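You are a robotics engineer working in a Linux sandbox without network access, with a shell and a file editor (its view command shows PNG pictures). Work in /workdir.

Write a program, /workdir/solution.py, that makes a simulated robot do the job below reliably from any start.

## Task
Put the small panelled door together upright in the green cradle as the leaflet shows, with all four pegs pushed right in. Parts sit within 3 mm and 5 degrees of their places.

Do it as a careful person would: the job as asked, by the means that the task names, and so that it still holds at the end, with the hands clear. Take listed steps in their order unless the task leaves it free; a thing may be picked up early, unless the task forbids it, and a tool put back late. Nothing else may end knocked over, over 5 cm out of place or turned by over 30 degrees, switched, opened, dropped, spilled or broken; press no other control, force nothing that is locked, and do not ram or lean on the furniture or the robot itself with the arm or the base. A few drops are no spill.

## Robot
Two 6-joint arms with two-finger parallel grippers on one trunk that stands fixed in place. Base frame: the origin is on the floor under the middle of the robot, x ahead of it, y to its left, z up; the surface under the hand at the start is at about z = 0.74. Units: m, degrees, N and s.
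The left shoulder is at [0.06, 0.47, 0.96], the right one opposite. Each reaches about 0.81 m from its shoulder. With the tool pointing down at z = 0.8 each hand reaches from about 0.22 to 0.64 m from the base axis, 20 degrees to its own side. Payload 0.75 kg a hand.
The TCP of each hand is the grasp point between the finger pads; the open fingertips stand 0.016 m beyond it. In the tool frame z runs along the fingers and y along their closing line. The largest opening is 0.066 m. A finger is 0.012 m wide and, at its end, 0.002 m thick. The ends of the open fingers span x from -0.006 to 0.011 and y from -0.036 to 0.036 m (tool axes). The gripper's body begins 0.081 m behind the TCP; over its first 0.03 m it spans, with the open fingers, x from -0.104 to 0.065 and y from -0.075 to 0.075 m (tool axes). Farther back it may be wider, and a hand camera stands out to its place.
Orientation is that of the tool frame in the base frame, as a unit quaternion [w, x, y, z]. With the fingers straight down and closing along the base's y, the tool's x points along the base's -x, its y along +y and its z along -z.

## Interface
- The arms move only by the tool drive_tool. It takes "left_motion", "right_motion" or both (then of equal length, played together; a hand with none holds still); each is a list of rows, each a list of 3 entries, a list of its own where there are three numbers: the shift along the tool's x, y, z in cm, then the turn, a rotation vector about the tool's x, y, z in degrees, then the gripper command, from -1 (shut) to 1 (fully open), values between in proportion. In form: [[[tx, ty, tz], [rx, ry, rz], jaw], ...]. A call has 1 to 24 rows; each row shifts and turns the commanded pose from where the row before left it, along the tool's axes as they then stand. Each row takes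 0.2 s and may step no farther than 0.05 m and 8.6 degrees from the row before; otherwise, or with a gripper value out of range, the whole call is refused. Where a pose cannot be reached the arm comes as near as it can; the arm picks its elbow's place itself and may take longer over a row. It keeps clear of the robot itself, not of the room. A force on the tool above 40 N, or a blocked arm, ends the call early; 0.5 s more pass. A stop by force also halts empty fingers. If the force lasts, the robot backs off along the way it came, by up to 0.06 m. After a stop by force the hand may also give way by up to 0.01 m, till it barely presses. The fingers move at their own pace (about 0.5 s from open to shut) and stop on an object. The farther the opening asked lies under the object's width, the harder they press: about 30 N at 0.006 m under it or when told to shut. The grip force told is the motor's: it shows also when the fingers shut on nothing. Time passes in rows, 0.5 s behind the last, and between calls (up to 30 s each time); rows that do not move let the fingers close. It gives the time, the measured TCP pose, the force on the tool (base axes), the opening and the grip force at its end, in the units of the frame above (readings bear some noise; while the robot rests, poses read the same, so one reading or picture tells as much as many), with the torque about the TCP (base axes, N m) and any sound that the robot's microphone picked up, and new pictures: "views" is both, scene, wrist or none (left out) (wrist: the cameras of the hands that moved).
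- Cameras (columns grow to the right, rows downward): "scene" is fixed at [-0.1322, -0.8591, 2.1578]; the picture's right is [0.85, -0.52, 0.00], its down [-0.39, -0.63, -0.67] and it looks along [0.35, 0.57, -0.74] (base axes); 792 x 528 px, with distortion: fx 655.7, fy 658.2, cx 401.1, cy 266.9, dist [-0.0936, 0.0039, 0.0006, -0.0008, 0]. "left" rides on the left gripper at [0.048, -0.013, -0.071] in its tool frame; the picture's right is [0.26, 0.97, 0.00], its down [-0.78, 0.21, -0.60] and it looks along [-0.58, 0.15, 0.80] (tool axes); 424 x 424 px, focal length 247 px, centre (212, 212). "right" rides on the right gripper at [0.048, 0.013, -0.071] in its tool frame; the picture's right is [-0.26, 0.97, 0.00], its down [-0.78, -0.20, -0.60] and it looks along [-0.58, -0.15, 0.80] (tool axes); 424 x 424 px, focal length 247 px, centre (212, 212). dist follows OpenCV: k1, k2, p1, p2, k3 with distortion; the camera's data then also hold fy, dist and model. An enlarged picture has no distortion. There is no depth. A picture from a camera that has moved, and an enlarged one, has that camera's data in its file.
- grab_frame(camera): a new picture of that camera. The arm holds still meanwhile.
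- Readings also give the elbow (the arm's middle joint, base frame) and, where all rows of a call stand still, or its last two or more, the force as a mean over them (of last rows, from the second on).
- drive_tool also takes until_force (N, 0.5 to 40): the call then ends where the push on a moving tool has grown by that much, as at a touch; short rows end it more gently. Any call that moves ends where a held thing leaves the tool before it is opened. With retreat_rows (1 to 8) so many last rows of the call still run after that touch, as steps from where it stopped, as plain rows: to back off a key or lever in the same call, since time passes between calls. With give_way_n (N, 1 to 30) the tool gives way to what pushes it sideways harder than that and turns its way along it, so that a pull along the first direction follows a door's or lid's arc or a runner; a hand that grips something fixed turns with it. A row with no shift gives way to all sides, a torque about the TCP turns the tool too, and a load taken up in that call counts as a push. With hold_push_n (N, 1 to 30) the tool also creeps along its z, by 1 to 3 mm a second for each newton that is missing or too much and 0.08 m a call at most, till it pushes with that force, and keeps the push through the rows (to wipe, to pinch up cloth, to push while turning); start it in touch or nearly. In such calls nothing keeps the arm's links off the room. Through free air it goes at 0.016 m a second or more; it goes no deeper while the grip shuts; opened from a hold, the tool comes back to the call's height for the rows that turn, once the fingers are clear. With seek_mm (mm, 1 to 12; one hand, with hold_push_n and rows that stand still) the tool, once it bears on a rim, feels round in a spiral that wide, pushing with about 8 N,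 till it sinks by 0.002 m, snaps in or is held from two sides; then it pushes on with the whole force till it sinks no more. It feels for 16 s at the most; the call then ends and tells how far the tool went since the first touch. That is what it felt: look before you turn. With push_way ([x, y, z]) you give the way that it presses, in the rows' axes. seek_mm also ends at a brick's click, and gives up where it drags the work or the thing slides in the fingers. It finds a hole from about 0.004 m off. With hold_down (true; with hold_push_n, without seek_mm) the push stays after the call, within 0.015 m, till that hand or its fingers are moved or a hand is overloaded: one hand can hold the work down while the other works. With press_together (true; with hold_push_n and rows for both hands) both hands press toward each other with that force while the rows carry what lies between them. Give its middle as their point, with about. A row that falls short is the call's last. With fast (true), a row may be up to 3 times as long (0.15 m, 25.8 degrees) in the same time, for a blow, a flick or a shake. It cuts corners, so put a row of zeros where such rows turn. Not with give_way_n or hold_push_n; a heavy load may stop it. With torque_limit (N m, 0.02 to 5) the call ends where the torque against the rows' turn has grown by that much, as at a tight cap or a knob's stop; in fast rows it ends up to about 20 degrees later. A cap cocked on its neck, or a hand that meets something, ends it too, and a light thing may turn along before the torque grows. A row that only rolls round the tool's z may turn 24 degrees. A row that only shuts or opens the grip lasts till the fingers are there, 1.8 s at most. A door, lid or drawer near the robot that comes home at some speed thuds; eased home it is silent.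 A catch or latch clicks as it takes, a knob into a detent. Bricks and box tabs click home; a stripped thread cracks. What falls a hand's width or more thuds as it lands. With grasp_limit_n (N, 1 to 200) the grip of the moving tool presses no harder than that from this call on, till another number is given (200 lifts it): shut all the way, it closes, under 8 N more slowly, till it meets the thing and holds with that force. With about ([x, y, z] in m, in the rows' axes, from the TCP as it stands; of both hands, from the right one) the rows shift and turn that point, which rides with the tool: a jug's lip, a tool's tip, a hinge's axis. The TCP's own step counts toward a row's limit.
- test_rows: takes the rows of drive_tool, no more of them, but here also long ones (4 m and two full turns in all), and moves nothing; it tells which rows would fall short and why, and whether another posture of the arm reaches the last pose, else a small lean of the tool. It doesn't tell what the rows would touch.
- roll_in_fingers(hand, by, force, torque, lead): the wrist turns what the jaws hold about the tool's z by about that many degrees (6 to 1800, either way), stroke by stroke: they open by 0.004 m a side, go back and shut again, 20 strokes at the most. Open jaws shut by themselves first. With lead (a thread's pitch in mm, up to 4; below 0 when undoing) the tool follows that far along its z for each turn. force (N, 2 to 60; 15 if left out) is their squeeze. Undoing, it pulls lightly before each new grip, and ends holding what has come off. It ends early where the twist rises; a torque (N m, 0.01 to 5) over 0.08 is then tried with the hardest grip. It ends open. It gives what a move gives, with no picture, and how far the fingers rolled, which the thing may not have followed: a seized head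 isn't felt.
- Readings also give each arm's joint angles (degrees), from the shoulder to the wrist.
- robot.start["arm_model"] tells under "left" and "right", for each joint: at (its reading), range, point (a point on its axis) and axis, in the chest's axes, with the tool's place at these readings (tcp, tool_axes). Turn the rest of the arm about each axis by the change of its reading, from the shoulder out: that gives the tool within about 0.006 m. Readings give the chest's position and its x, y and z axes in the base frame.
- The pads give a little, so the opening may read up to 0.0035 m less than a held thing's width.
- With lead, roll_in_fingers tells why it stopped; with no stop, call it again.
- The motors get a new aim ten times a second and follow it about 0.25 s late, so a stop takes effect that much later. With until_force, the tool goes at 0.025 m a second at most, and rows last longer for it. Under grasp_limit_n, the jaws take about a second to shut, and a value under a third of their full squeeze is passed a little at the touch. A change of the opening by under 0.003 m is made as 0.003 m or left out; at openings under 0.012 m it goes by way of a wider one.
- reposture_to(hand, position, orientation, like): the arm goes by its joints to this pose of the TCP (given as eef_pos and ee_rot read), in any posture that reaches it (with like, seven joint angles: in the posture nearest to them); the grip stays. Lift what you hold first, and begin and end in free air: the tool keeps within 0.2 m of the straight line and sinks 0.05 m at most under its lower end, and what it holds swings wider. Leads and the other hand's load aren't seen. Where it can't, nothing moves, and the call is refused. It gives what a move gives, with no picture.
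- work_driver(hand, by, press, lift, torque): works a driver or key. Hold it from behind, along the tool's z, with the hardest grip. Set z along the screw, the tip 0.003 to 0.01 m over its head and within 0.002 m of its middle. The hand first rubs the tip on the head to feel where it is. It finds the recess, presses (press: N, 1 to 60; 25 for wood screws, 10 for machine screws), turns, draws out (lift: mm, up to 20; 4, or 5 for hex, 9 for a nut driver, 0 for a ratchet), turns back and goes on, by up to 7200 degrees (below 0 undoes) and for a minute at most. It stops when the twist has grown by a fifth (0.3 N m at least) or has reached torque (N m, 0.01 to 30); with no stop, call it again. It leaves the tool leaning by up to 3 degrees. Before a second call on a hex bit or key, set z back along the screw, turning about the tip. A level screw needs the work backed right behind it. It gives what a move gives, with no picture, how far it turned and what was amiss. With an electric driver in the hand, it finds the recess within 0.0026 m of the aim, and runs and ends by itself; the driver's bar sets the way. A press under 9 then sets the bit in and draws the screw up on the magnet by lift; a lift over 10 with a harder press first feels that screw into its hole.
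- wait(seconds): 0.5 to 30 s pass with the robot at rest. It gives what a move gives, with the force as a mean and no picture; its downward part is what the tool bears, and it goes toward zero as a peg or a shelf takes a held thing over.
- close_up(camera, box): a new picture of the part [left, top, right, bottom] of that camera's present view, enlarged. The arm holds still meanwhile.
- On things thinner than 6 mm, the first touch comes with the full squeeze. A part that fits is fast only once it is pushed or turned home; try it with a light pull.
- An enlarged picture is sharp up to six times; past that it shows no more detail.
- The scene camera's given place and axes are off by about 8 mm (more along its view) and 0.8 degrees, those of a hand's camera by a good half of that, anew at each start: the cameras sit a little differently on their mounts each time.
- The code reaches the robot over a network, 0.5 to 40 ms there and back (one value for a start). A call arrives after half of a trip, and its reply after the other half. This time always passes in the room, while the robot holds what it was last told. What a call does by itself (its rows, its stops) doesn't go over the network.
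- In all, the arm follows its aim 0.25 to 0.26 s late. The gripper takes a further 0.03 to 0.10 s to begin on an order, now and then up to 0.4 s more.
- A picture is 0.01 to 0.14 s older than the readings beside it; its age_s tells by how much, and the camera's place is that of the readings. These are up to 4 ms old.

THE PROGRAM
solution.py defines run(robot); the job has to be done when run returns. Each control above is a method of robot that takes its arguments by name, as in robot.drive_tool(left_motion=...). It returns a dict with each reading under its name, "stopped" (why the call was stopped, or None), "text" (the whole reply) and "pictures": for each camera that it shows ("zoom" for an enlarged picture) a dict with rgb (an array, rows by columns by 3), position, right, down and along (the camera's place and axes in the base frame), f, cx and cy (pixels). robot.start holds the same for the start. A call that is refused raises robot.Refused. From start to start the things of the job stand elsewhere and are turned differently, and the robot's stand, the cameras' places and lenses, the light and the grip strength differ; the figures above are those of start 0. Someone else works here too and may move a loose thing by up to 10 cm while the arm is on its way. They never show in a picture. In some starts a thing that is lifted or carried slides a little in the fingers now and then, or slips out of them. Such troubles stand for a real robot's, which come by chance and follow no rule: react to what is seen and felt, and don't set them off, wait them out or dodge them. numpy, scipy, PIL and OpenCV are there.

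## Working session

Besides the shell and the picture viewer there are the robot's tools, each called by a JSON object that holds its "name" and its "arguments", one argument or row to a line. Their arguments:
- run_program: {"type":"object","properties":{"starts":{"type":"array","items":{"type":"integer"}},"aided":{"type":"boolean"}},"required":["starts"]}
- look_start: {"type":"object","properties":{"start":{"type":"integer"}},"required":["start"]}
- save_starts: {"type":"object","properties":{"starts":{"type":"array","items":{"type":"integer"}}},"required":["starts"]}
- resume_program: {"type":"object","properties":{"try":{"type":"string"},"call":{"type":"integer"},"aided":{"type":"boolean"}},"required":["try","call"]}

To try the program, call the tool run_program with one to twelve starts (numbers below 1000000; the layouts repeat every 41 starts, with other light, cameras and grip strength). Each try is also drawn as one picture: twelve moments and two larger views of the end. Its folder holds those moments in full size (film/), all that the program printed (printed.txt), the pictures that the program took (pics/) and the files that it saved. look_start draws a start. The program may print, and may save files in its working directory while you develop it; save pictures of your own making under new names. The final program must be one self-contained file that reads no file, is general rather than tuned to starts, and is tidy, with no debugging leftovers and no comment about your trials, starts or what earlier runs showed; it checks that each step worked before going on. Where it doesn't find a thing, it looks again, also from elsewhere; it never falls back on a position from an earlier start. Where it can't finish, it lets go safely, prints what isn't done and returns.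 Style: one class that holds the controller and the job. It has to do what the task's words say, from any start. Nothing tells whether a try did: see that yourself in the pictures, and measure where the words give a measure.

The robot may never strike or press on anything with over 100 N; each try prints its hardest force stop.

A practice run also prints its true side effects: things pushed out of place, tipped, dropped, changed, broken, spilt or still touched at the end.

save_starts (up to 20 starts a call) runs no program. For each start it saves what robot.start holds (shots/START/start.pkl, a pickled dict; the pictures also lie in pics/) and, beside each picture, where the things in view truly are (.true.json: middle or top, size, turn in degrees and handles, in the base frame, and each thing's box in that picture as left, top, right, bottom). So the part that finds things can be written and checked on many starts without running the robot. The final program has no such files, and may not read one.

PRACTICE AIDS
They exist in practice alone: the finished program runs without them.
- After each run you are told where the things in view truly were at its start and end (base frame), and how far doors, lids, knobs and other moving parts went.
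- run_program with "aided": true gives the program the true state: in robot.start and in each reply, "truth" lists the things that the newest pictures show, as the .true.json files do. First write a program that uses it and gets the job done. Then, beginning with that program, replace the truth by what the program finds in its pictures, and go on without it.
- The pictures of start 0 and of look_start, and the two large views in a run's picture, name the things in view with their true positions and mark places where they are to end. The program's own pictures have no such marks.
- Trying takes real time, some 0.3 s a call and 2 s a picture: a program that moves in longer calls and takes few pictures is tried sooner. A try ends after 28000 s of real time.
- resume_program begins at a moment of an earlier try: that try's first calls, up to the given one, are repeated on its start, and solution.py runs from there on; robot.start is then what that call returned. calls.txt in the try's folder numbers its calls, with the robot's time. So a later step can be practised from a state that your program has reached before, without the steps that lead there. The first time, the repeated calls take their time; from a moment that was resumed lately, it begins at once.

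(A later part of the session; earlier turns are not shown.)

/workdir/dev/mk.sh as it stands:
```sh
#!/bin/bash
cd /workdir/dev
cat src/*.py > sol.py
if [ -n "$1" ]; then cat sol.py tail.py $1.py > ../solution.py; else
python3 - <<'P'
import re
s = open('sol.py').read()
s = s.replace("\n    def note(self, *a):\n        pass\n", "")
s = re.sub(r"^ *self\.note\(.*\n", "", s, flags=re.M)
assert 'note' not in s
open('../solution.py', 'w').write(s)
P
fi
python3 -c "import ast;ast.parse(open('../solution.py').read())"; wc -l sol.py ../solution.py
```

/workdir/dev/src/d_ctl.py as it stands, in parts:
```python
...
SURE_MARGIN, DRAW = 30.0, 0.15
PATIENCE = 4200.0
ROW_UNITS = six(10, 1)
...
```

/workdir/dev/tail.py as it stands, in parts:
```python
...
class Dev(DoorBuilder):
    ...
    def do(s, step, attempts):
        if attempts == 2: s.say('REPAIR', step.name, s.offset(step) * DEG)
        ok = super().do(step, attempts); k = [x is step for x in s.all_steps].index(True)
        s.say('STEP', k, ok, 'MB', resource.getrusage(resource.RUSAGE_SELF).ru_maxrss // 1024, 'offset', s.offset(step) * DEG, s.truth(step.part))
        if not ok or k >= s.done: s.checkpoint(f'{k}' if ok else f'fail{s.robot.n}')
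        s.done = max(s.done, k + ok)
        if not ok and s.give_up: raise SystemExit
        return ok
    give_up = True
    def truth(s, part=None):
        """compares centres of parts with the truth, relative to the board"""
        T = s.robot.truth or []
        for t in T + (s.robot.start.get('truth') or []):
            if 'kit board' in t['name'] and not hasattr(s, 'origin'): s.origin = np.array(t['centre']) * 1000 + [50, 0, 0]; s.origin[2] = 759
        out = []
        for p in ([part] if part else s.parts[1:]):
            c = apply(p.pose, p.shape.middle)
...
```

```bash
cd /workdir/dev; sed -i 's/^PATIENCE = 4200.0/PATIENCE = 3600.0/' src/d_ctl.py; sed -i 's/^    give_up = True/    give_up = False/' tail.py; grep -q '^PATIENCE' tail.py || echo -e "\n\nPATIENCE = 2700" >> tail.py; ./mk.sh x7; grep -n PATIENCE ../solution.py; df -h /workdir | tail -1
```

```text
  2123 sol.py
  2298 ../solution.py
  4421 total
516:PATIENCE = 3600.0
1371:            ensure(self.time < PATIENCE, 'the time is up')
2004:        ensure(self.time < PATIENCE, 'the time is up')
2291:PATIENCE = 2700
/dev/vda        252G   12G   70G  14% /
```

{"name": "run_program", "arguments": {
  "starts": [99,98,101,100,84,87,95,96],
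  "aided": true
}}

```text
start 99: the program ran to its end; ended at 1658 s after 802 calls; force stops 0; side effects: none; picture: runs/036_start99/film.png
truly, at the start (base frame, m): wide bottom rail middle [0.47, 0.07, 0.781], turned -90.0 degrees; narrow top rail middle [0.405, 0.07, 0.777], turned -90.0 degrees; oak stile middle [0.61, 0.42, 0.864], turned -90.0 degrees; oak stile middle [0.61, 0.345, 0.864], turned -90.0 degrees; oak muntin middle [0.61, 0.275, 0.832], turned -90.0 degrees; walnut panel middle [0.54, -0.155, 0.833], turned -90.0 degrees; maple panel middle [0.54, -0.245, 0.833], turned -90.0 degrees; maple panel middle [0.62, -0.155, 0.833], turned -90.0 degrees; walnut panel middle [0.62, -0.245, 0.833], turned -90.0 degrees; walnut peg middle [0.48, 0.405, 0.775], turned -90.0 degrees; walnut peg middle [0.48, 0.355, 0.775], turned -90.0 degrees; walnut peg middle [0.48, 0.305, 0.775], turned -90.0 degrees; walnut peg middle [0.48, 0.255, 0.775], turned -90.0 degrees; oak drawer pull middle [0.455, -0.64, 0.754], turned 87.0 degrees; walnut candle block middle [0.535, -0.65, 0.754], turned 98.0 degrees; beech door wedge middle [0.62, -0.64, 0.754], turned 94.0 degrees
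truly, at the end (base frame, m): wide bottom rail middle [0.571, 0.069, 0.817], turned -90.0 degrees; narrow top rail middle [0.571, 0.069, 0.987], turned -90.0 degrees; oak stile middle [0.571, -0.038, 0.9], turned 90.0 degrees; oak stile middle [0.571, 0.177, 0.9], turned -90.0 degrees; oak muntin middle [0.571, 0.069, 0.904], turned -90.0 degrees; walnut panel middle [0.571, -0.006, 0.904], turned -90.0 degrees; maple panel middle [0.571, 0.039, 0.904], turned -90.0 degrees; maple panel middle [0.571, 0.1, 0.904], turned 90.0 degrees; walnut panel middle [0.571, 0.145, 0.904], turned -90.0 degrees; walnut peg middle [0.564, 0.177, 0.987], turned 88.0 degrees; walnut peg middle [0.563, -0.038, 0.987], turned 10.0 degrees; walnut peg middle [0.563, 0.177, 0.817], turned -74.0 degrees; walnut peg middle [0.563, -0.038, 0.817], turned -87.0 degrees; oak drawer pull middle [0.455, -0.64, 0.754], turned 87.0 degrees
muntin: the muntin slid in the fingers
top rail: the top rail slid in the fingers
top rail: the top rail did not settle in its place
The door is together and pegged.

start 98: the program ran to its end; ended at 1463 s after 706 calls; force stops 0; side effects: none; picture: runs/036_start98/film.png
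truly, at the start (base frame, m): wide bottom rail middle [0.42, 0.02, 0.781], turned -90.0 degrees; narrow top rail middle [0.355, 0.02, 0.777], turned -90.0 degrees; oak stile middle [0.56, 0.37, 0.864], turned -90.0 degrees; oak stile middle [0.56, 0.295, 0.864], turned -90.0 degrees; oak muntin middle [0.56, 0.225, 0.832], turned -90.0 degrees; walnut panel middle [0.49, -0.205, 0.833], turned -90.0 degrees; maple panel middle [0.49, -0.295, 0.833], turned -90.0 degrees; maple panel middle [0.57, -0.205, 0.833], turned -90.0 degrees; walnut panel middle [0.57, -0.295, 0.833], turned -90.0 degrees; walnut peg middle [0.43, 0.355, 0.775], turned -90.0 degrees; walnut peg middle [0.43, 0.305, 0.775], turned -90.0 degrees; walnut peg middle [0.43, 0.255, 0.775], turned -90.0 degrees; walnut peg middle [0.43, 0.205, 0.775], turned -90.0 degrees; door cradle middle [0.52, 0.02, 0.797], turned -90.0 degrees; panelled door kit board middle [0.47, 0.02, 0.767], turned -90.0 degrees
truly, at the end (base frame, m): wide bottom rail middle [0.521, 0.02, 0.817], turned -90.0 degrees; narrow top rail middle [0.521, 0.02, 0.987], turned -90.0 degrees; oak stile middle [0.521, -0.087, 0.9], turned 90.0 degrees; oak stile middle [0.52, 0.127, 0.9], turned -90.0 degrees; oak muntin middle [0.521, 0.019, 0.904], turned -90.0 degrees; walnut panel middle [0.521, -0.056, 0.904], turned -90.0 degrees; maple panel middle [0.521, -0.011, 0.904], turned -90.0 degrees; maple panel middle [0.521, 0.05, 0.904], turned -90.0 degrees; walnut panel middle [0.52, 0.095, 0.904], turned -90.0 degrees; walnut peg middle [0.513, 0.128, 0.987], turned 87.0 degrees; walnut peg middle [0.514, -0.087, 0.987], turned -74.0 degrees; walnut peg middle [0.513, 0.127, 0.817], turned 106.0 degrees; walnut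 peg middle [0.513, -0.087, 0.817], turned 91.0 degrees; oak drawer pull middle [0.405, -0.69, 0.754], turned 87.0 degrees
The door is together and pegged.

start 101: the program ran to its end; ended at 1481 s after 725 calls; force stops 0; side effects: none; picture: runs/036_start101/film.png
truly, at the start (base frame, m): wide bottom rail middle [0.42, 0.02, 0.781], turned -90.0 degrees; narrow top rail middle [0.355, 0.02, 0.777], turned -90.0 degrees; oak stile middle [0.56, 0.37, 0.864], turned -90.0 degrees; oak stile middle [0.56, 0.295, 0.864], turned -90.0 degrees; oak muntin middle [0.56, 0.225, 0.832], turned -90.0 degrees; walnut panel middle [0.49, -0.205, 0.833], turned -90.0 degrees; maple panel middle [0.49, -0.295, 0.833], turned -90.0 degrees; maple panel middle [0.57, -0.205, 0.833], turned -90.0 degrees; walnut panel middle [0.57, -0.295, 0.833], turned -90.0 degrees; walnut peg middle [0.43, 0.355, 0.775], turned -90.0 degrees; walnut peg middle [0.43, 0.305, 0.775], turned -90.0 degrees; walnut peg middle [0.43, 0.255, 0.775], turned -90.0 degrees; walnut peg middle [0.43, 0.205, 0.775], turned -90.0 degrees; door cradle middle [0.52, 0.02, 0.797], turned -90.0 degrees; panelled door kit board middle [0.47, 0.02, 0.767], turned -90.0 degrees
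truly, at the end (base frame, m): wide bottom rail middle [0.521, 0.02, 0.817], turned -90.0 degrees; narrow top rail middle [0.521, 0.019, 0.987], turned -90.0 degrees; oak stile middle [0.521, -0.088, 0.9], turned 90.0 degrees; oak stile middle [0.52, 0.127, 0.9], turned -90.0 degrees; oak muntin middle [0.521, 0.019, 0.904], turned -90.0 degrees; walnut panel middle [0.521, -0.056, 0.904], turned -90.0 degrees; maple panel middle [0.521, -0.01, 0.904], turned -90.0 degrees; maple panel middle [0.521, 0.05, 0.904], turned -90.0 degrees; walnut panel middle [0.521, 0.095, 0.904], turned -90.0 degrees; walnut peg middle [0.514, 0.127, 0.987], turned 73.0 degrees; walnut peg middle [0.514, -0.088, 0.987], turned 68.0 degrees; walnut peg middle [0.513, 0.127, 0.817], turned -88.0 degrees; walnut peg middle [0.514, -0.088, 0.817], turned 92.0 degrees; oak drawer pull middle [0.405, -0.69, 0.754], turned 87.0 degrees
right light panel: there is no way to the panel
The door is together and pegged.

start 100: the program ran to its end; ended at 1459 s after 710 calls; force stops 0; side effects: none; picture: runs/036_start100/film.png
truly, at the start (base frame, m): wide bottom rail middle [0.42, 0.02, 0.781], turned -90.0 degrees; narrow top rail middle [0.355, 0.02, 0.777], turned -90.0 degrees; oak stile middle [0.56, 0.37, 0.864], turned -90.0 degrees; oak stile middle [0.56, 0.295, 0.864], turned -90.0 degrees; oak muntin middle [0.56, 0.225, 0.832], turned -90.0 degrees; walnut panel middle [0.49, -0.205, 0.833], turned -90.0 degrees; maple panel middle [0.49, -0.295, 0.833], turned -90.0 degrees; maple panel middle [0.57, -0.205, 0.833], turned -90.0 degrees; walnut panel middle [0.57, -0.295, 0.833], turned -90.0 degrees; walnut peg middle [0.43, 0.355, 0.775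], turned -90.0 degrees; walnut peg middle [0.43, 0.305, 0.775], turned -90.0 degrees; walnut peg middle [0.43, 0.255, 0.775], turned -90.0 degrees; walnut peg middle [0.43, 0.205, 0.775], turned -90.0 degrees; door cradle middle [0.52, 0.02, 0.797], turned -90.0 degrees; panelled door kit board middle [0.47, 0.02, 0.767], turned -90.0 degrees
truly, at the end (base frame, m): wide bottom rail middle [0.52, 0.02, 0.817], turned -90.0 degrees; narrow top rail middle [0.52, 0.019, 0.987], turned -90.0 degrees; oak stile middle [0.52, -0.088, 0.9], turned 90.0 degrees; oak stile middle [0.521, 0.126, 0.9], turned -90.0 degrees; oak muntin middle [0.52, 0.02, 0.904], turned -91.0 degrees; walnut panel middle [0.52, -0.056, 0.904], turned -90.0 degrees; maple panel middle [0.52, -0.011, 0.904], turned -90.0 degrees; maple panel middle [0.521, 0.05, 0.904], turned -90.0 degrees; walnut panel middle [0.521, 0.095, 0.904], turned -90.0 degrees; walnut peg middle [0.514, 0.127, 0.987], turned 81.0 degrees; walnut peg middle [0.513, -0.087, 0.987], turned -48.0 degrees; walnut peg middle [0.513, 0.127, 0.817], turned -86.0 degrees; walnut peg middle [0.513, -0.087, 0.817], turned -88.0 degrees; oak drawer pull middle [0.405, -0.69, 0.754], turned 87.0 degrees
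The door is together and pegged.

start 84: the program ran to its end; ended at 1462 s after 723 calls; force stops 0; side effects: none; picture: runs/036_start84/film.png
truly, at the start (base frame, m): wide bottom rail middle [0.42, 0.02, 0.781], turned -90.0 degrees; narrow top rail middle [0.355, 0.02, 0.777], turned -90.0 degrees; oak stile middle [0.56, 0.37, 0.864], turned -90.0 degrees; oak stile middle [0.56, 0.295, 0.864], turned -90.0 degrees; oak muntin middle [0.56, 0.225, 0.832], turned -90.0 degrees; walnut panel middle [0.49, -0.205, 0.833], turned -90.0 degrees; maple panel middle [0.49, -0.295, 0.833], turned -90.0 degrees; maple panel middle [0.57, -0.205, 0.833], turned -90.0 degrees; walnut panel middle [0.57, -0.295, 0.833], turned -90.0 degrees; walnut peg middle [0.43, 0.355, 0.775], turned -90.0 degrees; walnut peg middle [0.43, 0.305, 0.775], turned -90.0 degrees; walnut peg middle [0.43, 0.255, 0.775], turned -90.0 degrees; walnut peg middle [0.43, 0.205, 0.775], turned -90.0 degrees; panelled door kit board middle [0.47, 0.02, 0.767], turned -90.0 degrees; door cradle middle [0.52, 0.02, 0.797], turned -90.0 degrees
truly, at the end (base frame, m): wide bottom rail middle [0.52, 0.02, 0.817], turned -90.0 degrees; narrow top rail middle [0.52, 0.02, 0.987], turned -90.0 degrees; oak stile middle [0.52, -0.087, 0.9], turned 90.0 degrees; oak stile middle [0.52, 0.127, 0.9], turned -90.0 degrees; oak muntin middle [0.52, 0.021, 0.904], turned -90.0 degrees; walnut panel middle [0.52, -0.055, 0.904], turned -90.0 degrees; maple panel middle [0.52, -0.009, 0.904], turned -90.0 degrees; maple panel middle [0.52, 0.05, 0.904], turned -90.0 degrees; walnut panel middle [0.52, 0.095, 0.904], turned -90.0 degrees; walnut peg middle [0.513, 0.127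, 0.987], turned 73.0 degrees; walnut peg middle [0.513, -0.087, 0.987], turned -73.0 degrees; walnut peg middle [0.513, 0.127, 0.817], turned -86.0 degrees; walnut peg middle [0.513, -0.087, 0.817], turned -90.0 degrees; oak drawer pull middle [0.405, -0.69, 0.754], turned 87.0 degrees
right dark panel: the panel slid in the fingers
The door is together and pegged.

start 87: the program ran to its end; ended at 1535 s after 748 calls; force stops 0; side effects: none; picture: runs/036_start87/film.png
truly, at the start (base frame, m): wide bottom rail middle [0.37, 0.07, 0.781], turned -90.0 degrees; narrow top rail middle [0.305, 0.07, 0.777], turned -90.0 degrees; oak stile middle [0.51, 0.42, 0.864], turned -90.0 degrees; oak stile middle [0.51, 0.345, 0.864], turned -90.0 degrees; oak muntin middle [0.51, 0.275, 0.832], turned -90.0 degrees; walnut panel middle [0.44, -0.155, 0.833], turned -90.0 degrees; maple panel middle [0.44, -0.245, 0.833], turned -90.0 degrees; maple panel middle [0.52, -0.155, 0.833], turned -90.0 degrees; walnut panel middle [0.52, -0.245, 0.833], turned -90.0 degrees; walnut peg middle [0.38, 0.405, 0.775], turned -90.0 degrees; walnut peg middle [0.38, 0.355, 0.775], turned -90.0 degrees; walnut peg middle [0.38, 0.305, 0.775], turned -90.0 degrees; walnut peg middle [0.38, 0.255, 0.775], turned -90.0 degrees; door cradle middle [0.47, 0.07, 0.797], turned -90.0 degrees; panelled door kit board middle [0.42, 0.07, 0.767], turned -90.0 degrees
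truly, at the end (base frame, m): wide bottom rail middle [0.471, 0.069, 0.817], turned -90.0 degrees; narrow top rail middle [0.471, 0.069, 0.987], turned -90.0 degrees; oak stile middle [0.47, -0.038, 0.9], turned 89.0 degrees; oak stile middle [0.471, 0.176, 0.9], turned -90.0 degrees; oak muntin middle [0.471, 0.07, 0.904], turned -89.0 degrees; walnut panel middle [0.471, -0.006, 0.904], turned -90.0 degrees; maple panel middle [0.471, 0.04, 0.904], turned -91.0 degrees; maple panel middle [0.471, 0.1, 0.904], turned 89.0 degrees; walnut panel middle [0.471, 0.145, 0.904], turned -90.0 degrees; walnut peg middle [0.464, 0.177, 0.987], turned 73.0 degrees; walnut peg middle [0.464, -0.037, 0.987], turned 14.0 degrees; walnut peg middle [0.464, 0.176, 0.817], turned -73.0 degrees; walnut peg middle [0.463, -0.037, 0.817], turned 94.0 degrees; oak drawer pull middle [0.355, -0.64, 0.754], turned 87.0 degrees; walnut candle block middle [0.435, -0.65, 0.754], turned 98.0 degrees
left dark panel: the panel slipped out of the fingers
The door is together and pegged.

start 95: the program ran to its end; ended at 1529 s after 748 calls; force stops 0; side effects: none; picture: runs/036_start95/film.png
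truly, at the start (base frame, m): wide bottom rail middle [0.42, 0.02, 0.781], turned -90.0 degrees; narrow top rail middle [0.355, 0.02, 0.777], turned -90.0 degrees; oak stile middle [0.56, 0.37, 0.864], turned -90.0 degrees; oak stile middle [0.56, 0.295, 0.864], turned -90.0 degrees; oak muntin middle [0.56, 0.225, 0.832], turned -90.0 degrees; walnut panel middle [0.49, -0.205, 0.833], turned -90.0 degrees; maple panel middle [0.49, -0.295, 0.833], turned -90.0 degrees; maple panel middle [0.57, -0.205, 0.833], turned -90.0 degrees; walnut panel middle [0.57, -0.295, 0.833], turned -90.0 degrees; walnut peg middle [0.43, 0.355, 0.775], turned -90.0 degrees; walnut peg middle [0.43, 0.305, 0.775], turned -90.0 degrees; walnut peg middle [0.43, 0.255, 0.775], turned -90.0 degrees; walnut peg middle [0.43, 0.205, 0.775], turned -90.0 degrees; door cradle middle [0.52, 0.02, 0.797], turned -90.0 degrees; panelled door kit board middle [0.47, 0.02, 0.767], turned -90.0 degrees
truly, at the end (base frame, m): wide bottom rail middle [0.521, 0.02, 0.817], turned -90.0 degrees; narrow top rail middle [0.521, 0.02, 0.987], turned -90.0 degrees; oak stile middle [0.52, -0.087, 0.9], turned 90.0 degrees; oak stile middle [0.521, 0.127, 0.9], turned -90.0 degrees; oak muntin middle [0.521, 0.02, 0.904], turned -90.0 degrees; walnut panel middle [0.521, -0.055, 0.904], turned -90.0 degrees; maple panel middle [0.521, -0.009, 0.904], turned -90.0 degrees; maple panel middle [0.521, 0.05, 0.904], turned -90.0 degrees; walnut panel middle [0.521, 0.095, 0.904], turned -90.0 degrees; walnut peg middle [0.514, 0.127, 0.987], turned 72.0 degrees; walnut peg middle [0.513, -0.087, 0.987], turned 59.0 degrees; walnut peg middle [0.514, 0.127, 0.817], turned -86.0 degrees; walnut peg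 middle [0.513, -0.087, 0.817], turned -91.0 degrees; oak drawer pull middle [0.405, -0.69, 0.754], turned 87.0 degrees
The door is together and pegged.

start 96: the program ran to its end; ended at 1447 s after 705 calls; force stops 0; side effects: none; picture: runs/036_start96/film.png
truly, at the start (base frame, m): wide bottom rail middle [0.37, 0.02, 0.781], turned -90.0 degrees; narrow top rail middle [0.305, 0.02, 0.777], turned -90.0 degrees; oak stile middle [0.51, 0.37, 0.864], turned -90.0 degrees; oak stile middle [0.51, 0.295, 0.864], turned -90.0 degrees; oak muntin middle [0.51, 0.225, 0.832], turned -90.0 degrees; walnut panel middle [0.44, -0.205, 0.833], turned -90.0 degrees; maple panel middle [0.44, -0.295, 0.833], turned -90.0 degrees; maple panel middle [0.52, -0.205, 0.833], turned -90.0 degrees; walnut panel middle [0.52, -0.295, 0.833], turned -90.0 degrees; walnut peg middle [0.38, 0.355, 0.775], turned -90.0 degrees; walnut peg middle [0.38, 0.305, 0.775], turned -90.0 degrees; walnut peg middle [0.38, 0.255, 0.775], turned -90.0 degrees; walnut peg middle [0.38, 0.205, 0.775], turned -90.0 degrees; door cradle middle [0.47, 0.02, 0.797], turned -90.0 degrees; panelled door kit board middle [0.42, 0.02, 0.767], turned -90.0 degrees; panelled door leaflet middle [0.721, 0.023, 0.873], turned -86.0 degrees
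truly, at the end (base frame, m): wide bottom rail middle [0.47, 0.02, 0.817], turned -90.0 degrees; oak stile middle [0.47, -0.088, 0.9], turned 90.0 degrees; oak stile middle [0.47, 0.127, 0.9], turned -90.0 degrees; oak muntin middle [0.47, 0.02, 0.904], turned -90.0 degrees; walnut panel middle [0.47, -0.056, 0.904], turned -90.0 degrees; maple panel middle [0.47, -0.01, 0.904], turned -90.0 degrees; maple panel middle [0.47, 0.05, 0.904], turned -90.0 degrees; walnut panel middle [0.47, 0.095, 0.904], turned -90.0 degrees; walnut peg middle [0.463, 0.127, 0.817], turned -85.0 degrees; walnut peg middle [0.463, -0.088, 0.817], turned 92.0 degrees; oak drawer pull middle [0.355, -0.69, 0.754], turned 87.0 degrees; walnut candle block middle [0.435, -0.7, 0.754], turned 98.0 degrees
left stile: the stile slid in the fingers
The door is together and pegged.
```

```bash
cd /workdir/dev; for d in ../runs/036_start*; do echo == $d; grep -E "SETBACK|!!|FAILED|FIND|FOUND|REPAIR|AT REST.*True|CHECK_ON \{'|slow|False q|SLIDE|TURNED|DRAG" $d/log.txt | cut -c1-190; done; grep -A4 FINAL ../runs/036_start96/log.txt | cut -c1-150
```

```text
== ../runs/036_start100
== ../runs/036_start101
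  !! 422 drive_tool None ["right hand out of reach, approached as far as the arm can: row 15 (row 15: the arm would meet the robot's body; short by 0.003 m and 1.0 degrees)", "right joints a
[422 t=923 r=664] MOVE FAILED right (array([  47.59,    6.26,  143.62, -121.26,   48.17,  -30.16]),) [ 45.2   17.14 128.77  29.35  43.69 -72.17]
[422 t=923 r=664] SETBACK right light panel 0 there is no way to the panel | offset [ -30.93 -285.02  -71.49    0.08    0.03    0.06]
== ../runs/036_start84
[318 t=713 r=517] SETBACK right dark panel 0 the panel slid in the fingers | offset [-23.86  20.94  23.87   0.15  -0.15   0.23]
== ../runs/036_start87
  !! 374 drive_tool stopped in row 15 (right hand): the held thing left the tool; the commanded pose is now the measured one ["right joints allow a turn about the tool's z of: [290.0, -50.0]
[374 t=787 r=571] SETBACK left dark panel 0 the panel slipped out of the fingers | offset [ -87.87 -205.2    56.4   -16.96   -3.19    0.19]
[376 t=792 r=573] FIND panel panel true [  1. -76. 145.] yaw -90.0 tilt 90 est-true [-88.2  -54.53  55.85] rot [-16.96  -3.17   0.07]
[402 t=863 r=625] FOUND panel true [-113.  -57.    4.] yaw -171.0 tilt 180 est-true [-0.36 -0.03 -0.5 ] rot [-75.18  65.89  76.26] [-102.48 -129.16    3.59]
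== ../runs/036_start95
[724 t=1484 r=1139] REPAIR right upper peg [ 0.25 -1.08  1.68  4.34 -0.   -0.  ]
== ../runs/036_start96
[168 t=377 r=275] SLIDE stile -25.25
[170 t=384 r=281] SETBACK left stile 0 the stile slid in the fingers | offset [-28.56   1.8   56.95  -0.17  -0.05  -0.2 ]
== ../runs/036_start98
[699 t=1442 r=1132] AT REST 0.77 -> 0.84 True
== ../runs/036_start99
[317 t=682 r=492] SETBACK muntin 0 the muntin slid in the fingers | offset [-25.88  -2.23  25.1    0.65   1.28   0.07]
[645 t=1378 r=1050] SETBACK top rail 0 the top rail slid in the fingers | offset [-26.15   1.76  59.08   4.4   -0.18   0.06]
[700 t=1449 r=1139] SETBACK top rail 1 the top rail did not settle in its place | offset [-0.23 -5.76  2.77 -0.9   0.03 -0.11]
[697 t=1424 r=1111] FINAL 
   left upper peg [-0.4   0.13  0.72 -0.56 -2.   -0.  ] 
   right upper peg [-0.38  0.06  0.63  0.86 -2.25  0.01] 
   left lower peg [-0.55  0.25  0.92 -1.47 -2.59 -0.  ] 
   right lower peg [-0.59  0.06  0.74 -0.59 -2.43 -0.  ]
```

View /workdir/runs/036_start96/film.png

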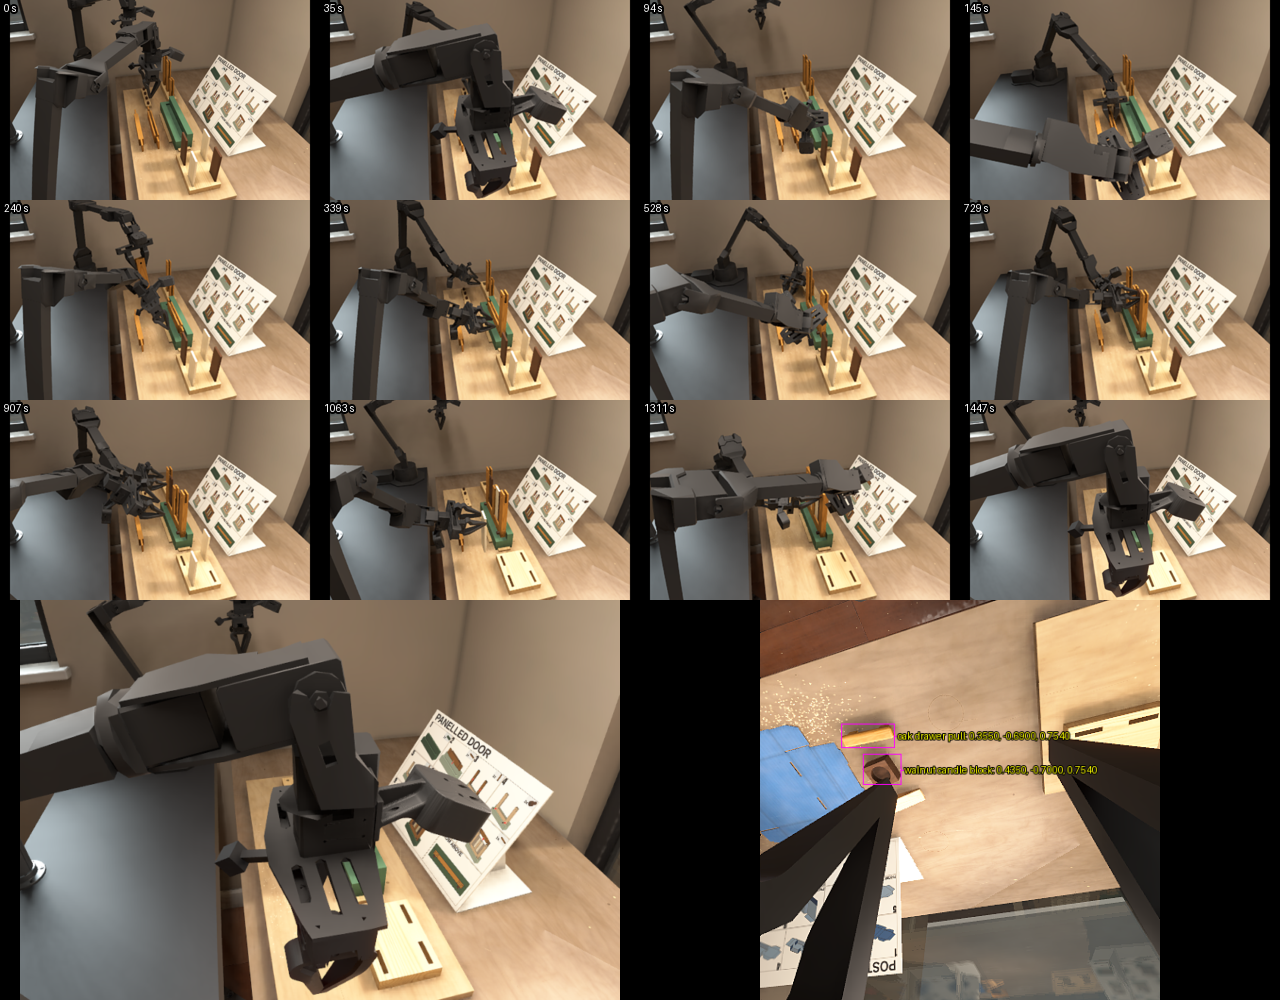

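```bash
cd /workdir/dev; awk '/SETBACK top rail 0/,/STEP 10/' ../runs/036_start99/log.txt | cut -c1-200
```

```text
[645 t=1378 r=1050] SETBACK top rail 0 the top rail slid in the fingers | offset [-26.15   1.76  59.08   4.4   -0.18   0.06]
[645 t=1378 r=1051] plan top rail  cost 6.2 lift 0 dt=0.2 [('left', 20.0, array([-0., 44., 27.]), array([ 0.  , -0.83, -0.56]))] None
[650 t=1383 r=1057] look right True q=0.78 n=1 dt=1.8 cam [-0.02  0.18 -0.31  0.07 -0.07 -0.01] weak {} 
        focus 0.84 [-0.18  0.17 -0.19  0.07  0.03 -0.1 ] sd [0.26 0.33 0.23 0.1  0.09 0.04]
[652 t=1383 r=1059] look left True q=0.78 n=1 dt=0.3 cam [-0.07  0.16 -0.04 -0.06  0.06 -0.02] weak {'peg14': 0.54}
[659 t=1396 r=1069] look right True q=0.86 n=1 dt=1.6 cam [ 0.05 -0.06  0.43  0.02  0.06 -0.06] weak {} 
        focus 0.92 [-0.16  0.18 -0.39  0.09  0.11  0.14] sd [0.16 0.24 0.18 0.07 0.07 0.03]
[661 t=1396 r=1072] look left True q=0.83 n=1 dt=0.2 cam [ 0.04  0.44  0.04 -0.07  0.01 -0.01] weak {}
[664 t=1403 r=1074]     hover [-0.5  -0.26  3.68  0.15  0.07 -0.18] F [-5.2  2.  -2.1] w 19.1
[665 t=1406 r=1076]     press [ 1.82 -0.68 -0.47 -0.02 -0.24  0.08] F [11.1 -3.8  1.2] w 19.1
[666 t=1407 r=1078]     press [-1.93 -0.4  -5.56  0.19  0.25 -0.4 ] F [-4.4  1.  -1.9] w 19.1
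[670 t=1415 r=1085]     shifted [-0.36  0.87 -0.39  0.06  0.13  0.28] F [ 4.9 -1.4  0.4] w 19.1
[673 t=1415 r=1090] look right True q=0.79 n=2 dt=2.1 cam [ 0.26  0.03  0.72  0.    0.06 -0.07] weak {'stile4': 0.5, 'muntin6': 0.5} 
        focus 0.89 [ 0.13  0.06 -0.12  0.08  0.02 -0.02] sd [0.18 0.24 0.16 0.04 0.06 0.04]
[675 t=1415 r=1094] look left True q=0.84 n=2 dt=1.0 cam [-0.02  0.24  0.11 -0.02  0.04 -0.09] weak {}
[676 t=1420 r=1097]     hover [-0.19  0.44  1.09 -0.05 -0.03 -0.05] F [ 8.5 -2.5  0.7] w 19.1
[677 t=1422 r=1098]     press [ 0.54  0.4  -3.78 -0.07 -0.06  0.22] F [ 8.5 -2.8  1.7] w 19.1
[681 t=1431 r=1108]     level [ 0.48  0.05  0.12 -0.06 -0.07  0.19] F [-1.5 -0.6 -1.3] w 19.1
[684 t=1431 r=1112] look right True q=0.76 n=2 dt=2.2 cam [ 0.26  0.04  0.48  0.03  0.04 -0.  ] weak {'stile4': 0.46} 
        focus 0.89 [ 0.2  -0.02  0.14  0.11  0.01 -0.02] sd [0.2  0.27 0.17 0.04 0.07 0.04]
[686 t=1431 r=1115] look left True q=0.86 n=1 dt=0.3 cam [-0.18  0.22 -0.01 -0.01  0.02 -0.05] weak {}
[688 t=1437 r=1119]     hover [-0.14  0.05  0.84  0.33  0.14  0.08] F [-1.1 -0.4 -1.7] w 19.1
[689 t=1439 r=1121]     press [ 1.13  0.21 -2.23  0.25 -0.25  0.25] F [ 5.  -2.3  0.8] w 19.1
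[690 t=1441 r=1124]     lowered [-0.    0.1   0.18 -0.16  0.13  0.11] F [-1.7  1.4 -2.2] w 19.1
[693 t=1441 r=1127] look right True q=0.76 n=1 dt=1.8 cam [ 0.25 -0.57  0.65 -0.04  0.02 -0.04] weak {} 
        focus 0.85 [ 0.02 -0.19  0.06  0.1  -0.02 -0.05] sd [0.16 0.25 0.15 0.04 0.06 0.03]
[695 t=1441 r=1130] look left True q=0.84 n=1 dt=0.3 cam [ 0.05  0.06 -0.22  0.01 -0.13 -0.05] weak {}
[700 t=1449 r=1137] AT REST 0.72 -> 0.70 False
[700 t=1449 r=1139] look right True q=0.72 n=3 dt=4.3 cam [ 0.6  -0.1   0.97  0.09 -0.05 -0.01] weak {'stile4': 0.52} 
        focus 0.73 [-1.19 -6.09  2.77 -0.9   0.03 -0.11] sd [0.24 0.49 0.26 0.07 0.13 0.05]
[700 t=1449 r=1139] SETBACK top rail 1 the top rail did not settle in its place | offset [-0.23 -5.76  2.77 -0.9   0.03 -0.11]
[706 t=1462 r=1147] look left True q=0.90 n=2 dt=1.9 cam [-0.01  0.19 -0.22 -0.    0.01  0.03] weak {} 
        focus 0.89 [ 0.49  6.25 -2.7   0.91 -0.17  0.1 ] sd [0.25 0.32 0.36 0.06 0.12 0.08]
[706 t=1462 r=1148] STEP 10 True MB 491 offset [ 0.45  0.4   0.07  0.01 -0.13 -0.17] top rail true [  1.  -1. 228.] yaw -90.0 tilt 90 est-true [-0.01  0.26  0.07] rot [ 0.01 -0.13  0.04]
```

```bash
cd /workdir/dev; cat src/a_geo.py src/c_vis.py
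```

```text
"""Puts the panelled door together in its cradle.

Lengths are in mm, joint angles in degrees and twists in mm and radians. Unless a name says
otherwise, a pose is a 4 x 4 matrix in the frame of the kit's board: the origin lies on the board
under the middle of the cradle, x points away from the robot, y to its left and z up.
"""
import contextlib
import itertools
from types import SimpleNamespace as Bag

import cv2
import numpy as np
from scipy.spatial.transform import Rotation

X, Y, Z = 0, 1, 2
ORIGIN = np.zeros(3)


class Setback(Exception):
    """A step went wrong; the message says how."""


def ensure(condition, trouble):
    if not condition:
        raise Setback(trouble)


# ---------------------------------------------------------------- poses

def pose_of(rotation, position):
    rotation, position = np.asarray(rotation, float), np.asarray(position, float)
    pose = np.zeros(np.broadcast_shapes(rotation.shape[:-2], position.shape[:-1]) + (4, 4))
    pose[..., :3, :3], pose[..., :3, 3], pose[..., 3, 3] = rotation, position, 1
    return pose


def shift(x=0.0, y=0.0, z=0.0):
    return pose_of(np.eye(3), np.stack(np.broadcast_arrays(x, y, z), -1))


def turn(axis, degrees):
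    angle = np.radians(degrees)
    pose = np.tile(np.eye(4), np.shape(angle) + (1, 1))
    i, j = (axis + 1) % 3, (axis + 2) % 3
    pose[..., i, i] = pose[..., j, j] = np.cos(angle)
    pose[..., j, i], pose[..., i, j] = np.sin(angle), -np.sin(angle)
    return pose


def inv(pose):
    back = np.swapaxes(pose[..., :3, :3], -1, -2)
    return pose_of(back, -(back @ pose[..., :3, 3:])[..., 0])


def apply(pose, points):
    """Moves points (..., 3); a stack of poses gives a stack of results."""
    points = np.asarray(points, float)
    moved = points.reshape(-1, 3) @ np.swapaxes(pose[..., :3, :3], -1, -2) + pose[..., None, :3, 3]
    return moved.reshape(pose.shape[:-2] + points.shape)


def motion(twist):
    twist = np.asarray(twist, float)
    rotation = Rotation.from_rotvec(twist[..., 3:].reshape(-1, 3)).as_matrix()
    return pose_of(rotation.reshape(twist.shape[:-1] + (3, 3)), twist[..., :3])


def twist_of(pose):
    vector = Rotation.from_matrix(pose[..., :3, :3].reshape(-1, 3, 3)).as_rotvec()
    return np.concatenate([pose[..., :3, 3], vector.reshape(pose.shape[:-2] + (3,))], -1)


def six(mm, degrees):
    """A twist from lengths and angles, each given as one number or as three."""
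    return np.concatenate([np.broadcast_to(mm, 3), np.radians(np.broadcast_to(degrees, 3))])


def adjoint(pose):
    """Carries a twist from the frame of the pose to the frame in which the pose is given."""
    rotation = pose[:3, :3]
    return np.block([[rotation, np.cross(pose[:3, 3], rotation.T).T], [np.zeros((3, 3)), rotation]])


def norm(vectors):
    return np.linalg.norm(vectors, axis=-1)


def unit(vectors):
    return vectors / (norm(vectors)[..., None] + 1e-12)


def grid(*axes):
    return np.array(list(itertools.product(*axes)), float).T


# ---------------------------------------------------------------- convex blocks of eight corners

def box(x0, x1, y0, y1, z0, z1):
    return grid((x0, x1), (y0, y1), (z0, z1)).T


def face_normals(blocks):
    a, b, c, d = np.array([[0, 1, 3, 2], [4, 5, 7, 6], [0, 1, 5, 4], [2, 3, 7, 6], [0, 2, 6, 4], [1, 3, 7, 5]]).T
    normals = unit(np.cross(blocks[:, c] - blocks[:, a], blocks[:, d] - blocks[:, b]))
    outward = (blocks[:, a] + blocks[:, c]) / 2 - blocks.mean(1, keepdims=True)
    return normals * np.sign((normals * outward).sum(-1, keepdims=True))


def separation(first, second, axes):
    """The distance between paired blocks along the best of their given axes; below 0 they overlap."""
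    a, b = (np.ascontiguousarray((blocks @ axes.transpose(0, 2, 1)).transpose(1, 0, 2)) for blocks in (first, second))
    return np.maximum(a.min(0) - b.max(0), b.min(0) - a.max(0)).max(1)


def clearance(moving, fixed, enough):
    """For each set of moving blocks (n, m, 8, 3), the gap to the fixed ones, between 0 and enough."""
    corners = np.ascontiguousarray(moving.transpose(2, 3, 0, 1))
    rough = np.full(moving.shape[:2] + (len(fixed),), -np.inf, np.float32)
    for low, high, bottom, top in zip(corners.min(0), corners.max(0), fixed.min(1).T, fixed.max(1).T):
        np.maximum(rough, np.maximum(low[..., None] - top, bottom - high[..., None]), out=rough)
    gaps = np.full(len(moving), float(enough))
    n, m, k = np.nonzero(rough < enough)
    order = np.argsort(rough[n, m, k])
    for some in np.array_split(order, len(order) // 1500 + 1):
        some = some[np.maximum(rough[n[some], m[some], k[some]], 0) < gaps[n[some]]]
        first, second = moving[n[some], m[some]], fixed[k[some]]
        gap = separation(first, second, np.concatenate([face_normals(first), face_normals(second)], 1))
        close = gap < gaps[n[some]]
        first, second = first[close], second[close]
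        edges = [blocks[:, [1, 3, 5, 7, 2, 4]] - blocks[:, [0, 2, 4, 6, 0, 0]] for blocks in (first, second)]
        crossed = unit(np.cross(edges[0][:, :, None], edges[1][:, None, [0, 4, 5]]).reshape(-1, 18, 3) + 1e-6)
        gap[close] = np.maximum(gap[close], separation(first, second, crossed))
        np.minimum.at(gaps, n[some], np.maximum(gap, 0))
    return gaps


def hidden(eye, points, blocks, grown=-0.03):
    """Tells for each point whether a block stands between it and the eye."""
    result = np.zeros(len(points), bool)
    rays = (points - eye).astype(np.float32)
    centres = blocks.mean(1) - eye
    radii = norm(blocks - blocks.mean(1, keepdims=True)).max(1) + abs(grown)
    along = unit(rays) @ centres.T
    ray, block = np.nonzero((norm(centres) ** 2 - along ** 2 < radii ** 2) & (along > -radii))
    normals = face_normals(blocks)
    room = ((blocks - eye) @ normals.transpose(0, 2, 1)).max(1) + grown
    slope = np.einsum('nfi,ni->nf', normals[block], rays[ray]) + 1e-9
    reach = room[block] / slope
    enter = np.where(slope < 0, reach, 0).max(1, initial=0)
    leave = np.where(slope > 0, reach, 1).min(1, initial=1)
    result[ray[enter < leave]] = True
    return result


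# ---------------------------------------------------------------- the arms

UPPER_ARM, FOREARM, HAND, CRANK = 305.9, 300.0, 199.7, 11.31
JOINT_LOW = np.array([-120, -70, CRANK + 13, -168, 12, -170])
JOINT_HIGH = np.array([120, 67, 150, 168, 116, 170])
JOINT_LEVER = np.array([11.0, 11.0, 8.0, 4.0, 4.0, 2.5])
FULL_OPENING = 66.0
FINGERTIP = np.array([2.5, 0.0, 16.0])


def links(q):
    """The frames after each of the six joints, from the shoulder; the last one is the tool's."""
    q = np.moveaxis(np.asarray(q, float), -1, 0)
    steps = [turn(Z, q[0]), turn(Y, q[1] + CRANK), shift(z=UPPER_ARM) @ turn(Y, q[2] - CRANK),
             shift(z=FOREARM) @ turn(Z, q[3]), turn(Y, q[4]), turn(Z, q[5]) @ shift(z=HAND)]
    return np.stack(list(itertools.accumulate(steps, np.matmul)), -3)


def forward(q):
    return links(q)[..., 5, :, :]


def inverse(tool):
    """The joint angles for tool poses given from the shoulder; out of reach the elbow is straight."""
    wrist = tool[..., :3, 3] - HAND * tool[..., :3, 2]
    bend = np.arccos(np.clip((norm(wrist) ** 2 - UPPER_ARM ** 2 - FOREARM ** 2) / (2 * UPPER_ARM * FOREARM), -1, 1))
    lean = (np.arctan2(norm(wrist[..., :2]), wrist[..., 2])
            - np.arctan2(FOREARM * np.sin(bend), UPPER_ARM + FOREARM * np.cos(bend)))
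    waist = np.arctan2(wrist[..., 1], wrist[..., 0])
    rest = inv(turn(Z, np.degrees(waist)) @ turn(Y, np.degrees(lean + bend))) @ tool
    q = [waist, lean, bend, np.arctan2(rest[..., 1, 2], rest[..., 0, 2]),
         np.arccos(np.clip(rest[..., 2, 2], -1, 1)), np.arctan2(rest[..., 2, 1], -rest[..., 2, 0])]
    return np.degrees(np.stack(q, -1)) + [0, -CRANK, CRANK, 0, 0, 0]


def jacobian(q, point=ORIGIN):
    """The twist of a point of the hand (by default the TCP) per degree of each joint."""
    frames = links(q)
    axes = np.stack([frames[..., joint, :3, axis] for joint, axis in enumerate((Z, Y, Y, Z, Y, Z))], -2)
    place = apply(frames[..., 5, :, :], point)
    speeds = np.cross(axes, place[..., None, :] - frames[..., :3, 3])
    return np.radians(np.swapaxes(np.concatenate([speeds, axes], -1), -1, -2))


def gravity(q, load=0.0):
    """The torques in N m that the links' weights and a load in kg put on the joints."""
    hand = -9.81e-3 * np.degrees(0.65 * jacobian(q, [-10, 0, -100]) + load * jacobian(q))[..., Z, :]
    upper, fore = np.sin(np.radians(q[..., 1] + CRANK)), np.sin(np.radians(q[..., 1] + q[..., 2]))
    hand[..., 1] += 3.8 * upper + 1.32 * fore
    hand[..., 2] += 1.32 * fore
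    return hand


def hand_blocks(side, opening):
    """The hand in its tool frame: the two fingers first, then the body and the camera."""
    finger = np.array([[-26, 3, -50], [-2.5, 0, 16.3], [-15, 30, -50], [-2.5, 2, 16.3],
                       [31, 3, -50], [7.5, 0, 16.3], [21, 30, -50], [7.5, 2, 16.3]]) + [0, opening / 2, 0]
    root, lens = box(-26, 31, opening / 2 - 8, opening / 2 + 30, -72, -50), -13 * side
    return np.array([finger, finger * [1, -1, 1], root, root * [1, -1, 1],
                     box(-22, 22, -76, 76, -101, -70), box(-34, 34, -76, 76, -102, -88),
                     box(-31, 31, -31, 31, -228, -100), box(-106, -54, -24, 24, -145, -104),
                     box(-56, -28, -22, 22, -139, -118), box(36, 68, lens - 25, lens + 25, -112, -64)])


def camera_mount(side):
    axes = np.array([[0.256 * side, 0.9666, 0], [-0.776, 0.205 * side, -0.5965], [-0.5765, 0.1535 * side, 0.8026]])
    return pose_of(Rotation.from_matrix(axes.T).as_matrix(), [48, -13 * side, -71])


# ---------------------------------------------------------------- pictures

WRIST = Bag(f=246.9, centre=211.5, size=424)


def view_of(picture):
    """A picture without distortion, its logarithm, and the camera's reported pose in the base frame."""
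    rgb, f = picture['rgb'], picture['f']
    centre = np.array([picture['cx'], picture['cy']]) - 0.5
    if picture.get('dist') is not None:
        given, wanted = (np.array([[f, 0, centre[0]], [0, fy, centre[1]], [0, 0, 1]]) for fy in (picture['fy'], f))
        rgb = cv2.undistort(rgb, given, np.array(picture['dist'], float), None, wanted)
    axes = Rotation.from_matrix(np.array([picture['right'], picture['down'], picture['along']]).T).as_matrix()
    return Bag(rgb=rgb, image=cv2.GaussianBlur(np.log(rgb.astype(np.float32) + 20), (0, 0), 0.7), f=f, centre=centre,
               size=np.array(rgb.shape[1::-1]), reported=pose_of(axes, np.array(picture['position']) * 1000),
               maps={}, mask=1, toll=0)


def project(view, points):
    """The pixels of points given in the camera's frame."""
    return view.centre + view.f * points[..., :2] / np.maximum(points[..., 2:], 1e-3)


def image_normals(points, directions):
    along = unit(directions[..., :2] * points[..., 2:] - points[..., :2] * directions[..., 2:])
    return np.stack([-along[..., 1], along[..., 0]], -1)


def outline(view, shape, pose, step):
    """Points every step pixels along a shape's edges, for its pose in the camera's frame.

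    Gives them with their directions in the shape's own frame, and the number of each one's edge.
    """
    edges, eye = [shape.edges], inv(pose)[:3, 3]
    for low, high, radius in shape.rods:
        side = radius * unit(np.array([-eye[1], eye[0], 0]))
        edges.append([[sign * side + [0, 0, z] for z in (low, high)] for sign in (1, -1)])
    edges = np.concatenate(edges)
    seen = apply(pose, edges)
    first, last = np.zeros(len(edges)), np.ones(len(edges))
    for border in ([view.f, 0, view.centre[0] - 3], [-view.f, 0, view.size[0] - 4 - view.centre[0]],
                   [0, view.f, view.centre[1] - 3], [0, -view.f, view.size[1] - 4 - view.centre[1]]):
        a, b = (seen @ border).T
        cross = a / np.where(a == b, 1e-9, a - b)
        first = np.where(a < 0, np.maximum(first, np.where(b < 0, 2, cross)), first)
        last = np.where((b < 0) & (a >= 0), np.minimum(last, cross), last)
    start, end = (seen[:, 0] + t[:, None] * (seen[:, 1] - seen[:, 0]) for t in (first, last))
    length = norm(project(view, start) - project(view, end)) * (last > first)
    counts = (length / step + np.arange(len(edges)) * 0.618 % 0.9).astype(int)
    number = np.repeat(np.arange(len(edges)), counts)
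    share = (np.arange(len(number)) - (np.cumsum(counts) - counts)[number] + 0.5) / counts[number]
    share = share * start[number, 2] / (share * start[number, 2] + (1 - share) * end[number, 2])
    directions = edges[number, 1] - edges[number, 0]
    share = first[number] + share * (last - first)[number]
    return edges[number, 0] + share[:, None] * directions, unit(directions), number


def find_edges(view, pixels, normals, radii):
    """How far along its normal the likeliest edge lies from each pixel, and whether there is one."""
    reach = int(np.ceil(radii.max()))
    steps = np.arange(-reach - 2, reach + 3)
    line = pixels[:, None] + steps[:, None] * normals[:, None]
    colour = 0
    for aside in range(-2, 3):
        spots = (line + aside * normals[:, None, ::-1] * [1, -1]).astype(np.float32)
        colour = colour + cv2.remap(view.image, spots[..., 0], spots[..., 1], cv2.INTER_LINEAR,
                                    borderMode=cv2.BORDER_REPLICATE)
    contrast, light = norm(colour[:, 3:-1] - colour[:, 1:-3]) / 10, np.exp(colour / 5)
    slope = norm(light[:, 2:] - light[:, :-2])
    before, here, after, steps = slope[:, :-2], slope[:, 1:-1], slope[:, 2:], steps[2:-2]
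    peaks = (here >= before) & (here > after) & (contrast > 0.02) & (abs(steps) <= radii[:, None] + 0.5)
    merit = peaks * np.sqrt(np.minimum(contrast, 0.3)) * np.exp(-0.5 * (steps / (0.6 * radii[:, None])) ** 2)
    best = (np.arange(len(merit)), merit.argmax(1))
    between = 0.5 * (before[best] - after[best]) / np.minimum(before[best] - 2 * here[best] + after[best], -1e-9)
    return steps[best[1]] + between, merit[best] > 0


def edge_maps(view, blur):
    """For eight directions, how much more of an edge there is near each pixel than is usual around it.

    Edges count only within the view's mask, and there they must exceed its toll.
    """
    if blur not in view.maps:
        dx, dy = (cv2.Sobel(view.image, cv2.CV_32F, *order) / 8 for order in ((1, 0), (0, 1)))
        slopes = [norm(dx * np.cos(a) + dy * np.sin(a)).astype(np.float32) for a in np.arange(8) * np.pi / 8]
        maps = []
        for k, slope in enumerate(slopes):
            edge = np.clip(slope - slopes[k - 4] - 0.005, 0, 0.06) / 0.06 * view.mask
            edge = cv2.GaussianBlur(cv2.dilate(edge, np.ones((2 * int(blur / 2) + 1,) * 2)), (0, 0), blur * 0.7)
            maps.append(np.pad(edge - (0.5 * cv2.blur(edge, (31, 31)) + view.toll) * view.mask, 1))
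        view.maps[blur] = np.array(maps)
    return view.maps[blur]


def match(view, points, directions, poses, blur):
    """How well edge points fit the picture for each of many poses in the camera's frame."""
    maps, scores = edge_maps(view, blur), []
    points, directions = points.astype(np.float32), directions.astype(np.float32)
    for some in np.array_split(poses.astype(np.float32), 1 + len(poses) * len(points) // 300000):
        axes = some[:, :3, :3].transpose(0, 2, 1)
        seen, ahead = points @ axes + some[:, None, :3, 3], directions @ axes
        along = ahead[..., :2] * seen[..., 2:] - seen[..., :2] * ahead[..., 2:]
        way = np.rint(np.arctan2(along[..., 0], -along[..., 1]) * 8 / np.pi).astype(int) % 8
        pixels = np.clip(project(view, seen) + 1.5, 0, view.size + 1).astype(int)
        scores.append(maps[way, pixels[..., 1], pixels[..., 0]].mean(1))
    return np.concatenate(scores)


def hunt(view, points, directions, place, spread, random, count=3000):
    """The twist, of about the covariance spread, at which place(twists) makes the edge points fit best."""
    keep = random.permutation(len(points))[:250]
    points, directions, root = points[keep], directions[keep], np.linalg.cholesky(spread)
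    draws = random.normal(size=(count, 6)) * random.uniform(0.3, 1.5, (count, 1))
    moved = project(view, apply(place(draws[:100] @ root.T), points)) - project(view, apply(place(np.zeros(6)), points))
    pixels = np.median(norm(moved)) + 0.5
    for blur in [b for b in (8, 4) if b < pixels / 2.5] + [2, 1]:
        scores = match(view, points, directions, place(draws @ root.T), blur) - 0.001 * norm(draws) ** 2
        best = draws[np.argsort(-scores)[:40]]
        scatter = random.normal(size=(40, count // 60, 6)) * min(0.5, 0.8 * blur / pixels)
        draws = np.concatenate([best, (best[:, None] + scatter).reshape(-1, 6)])
    return best[0] @ root.T
```

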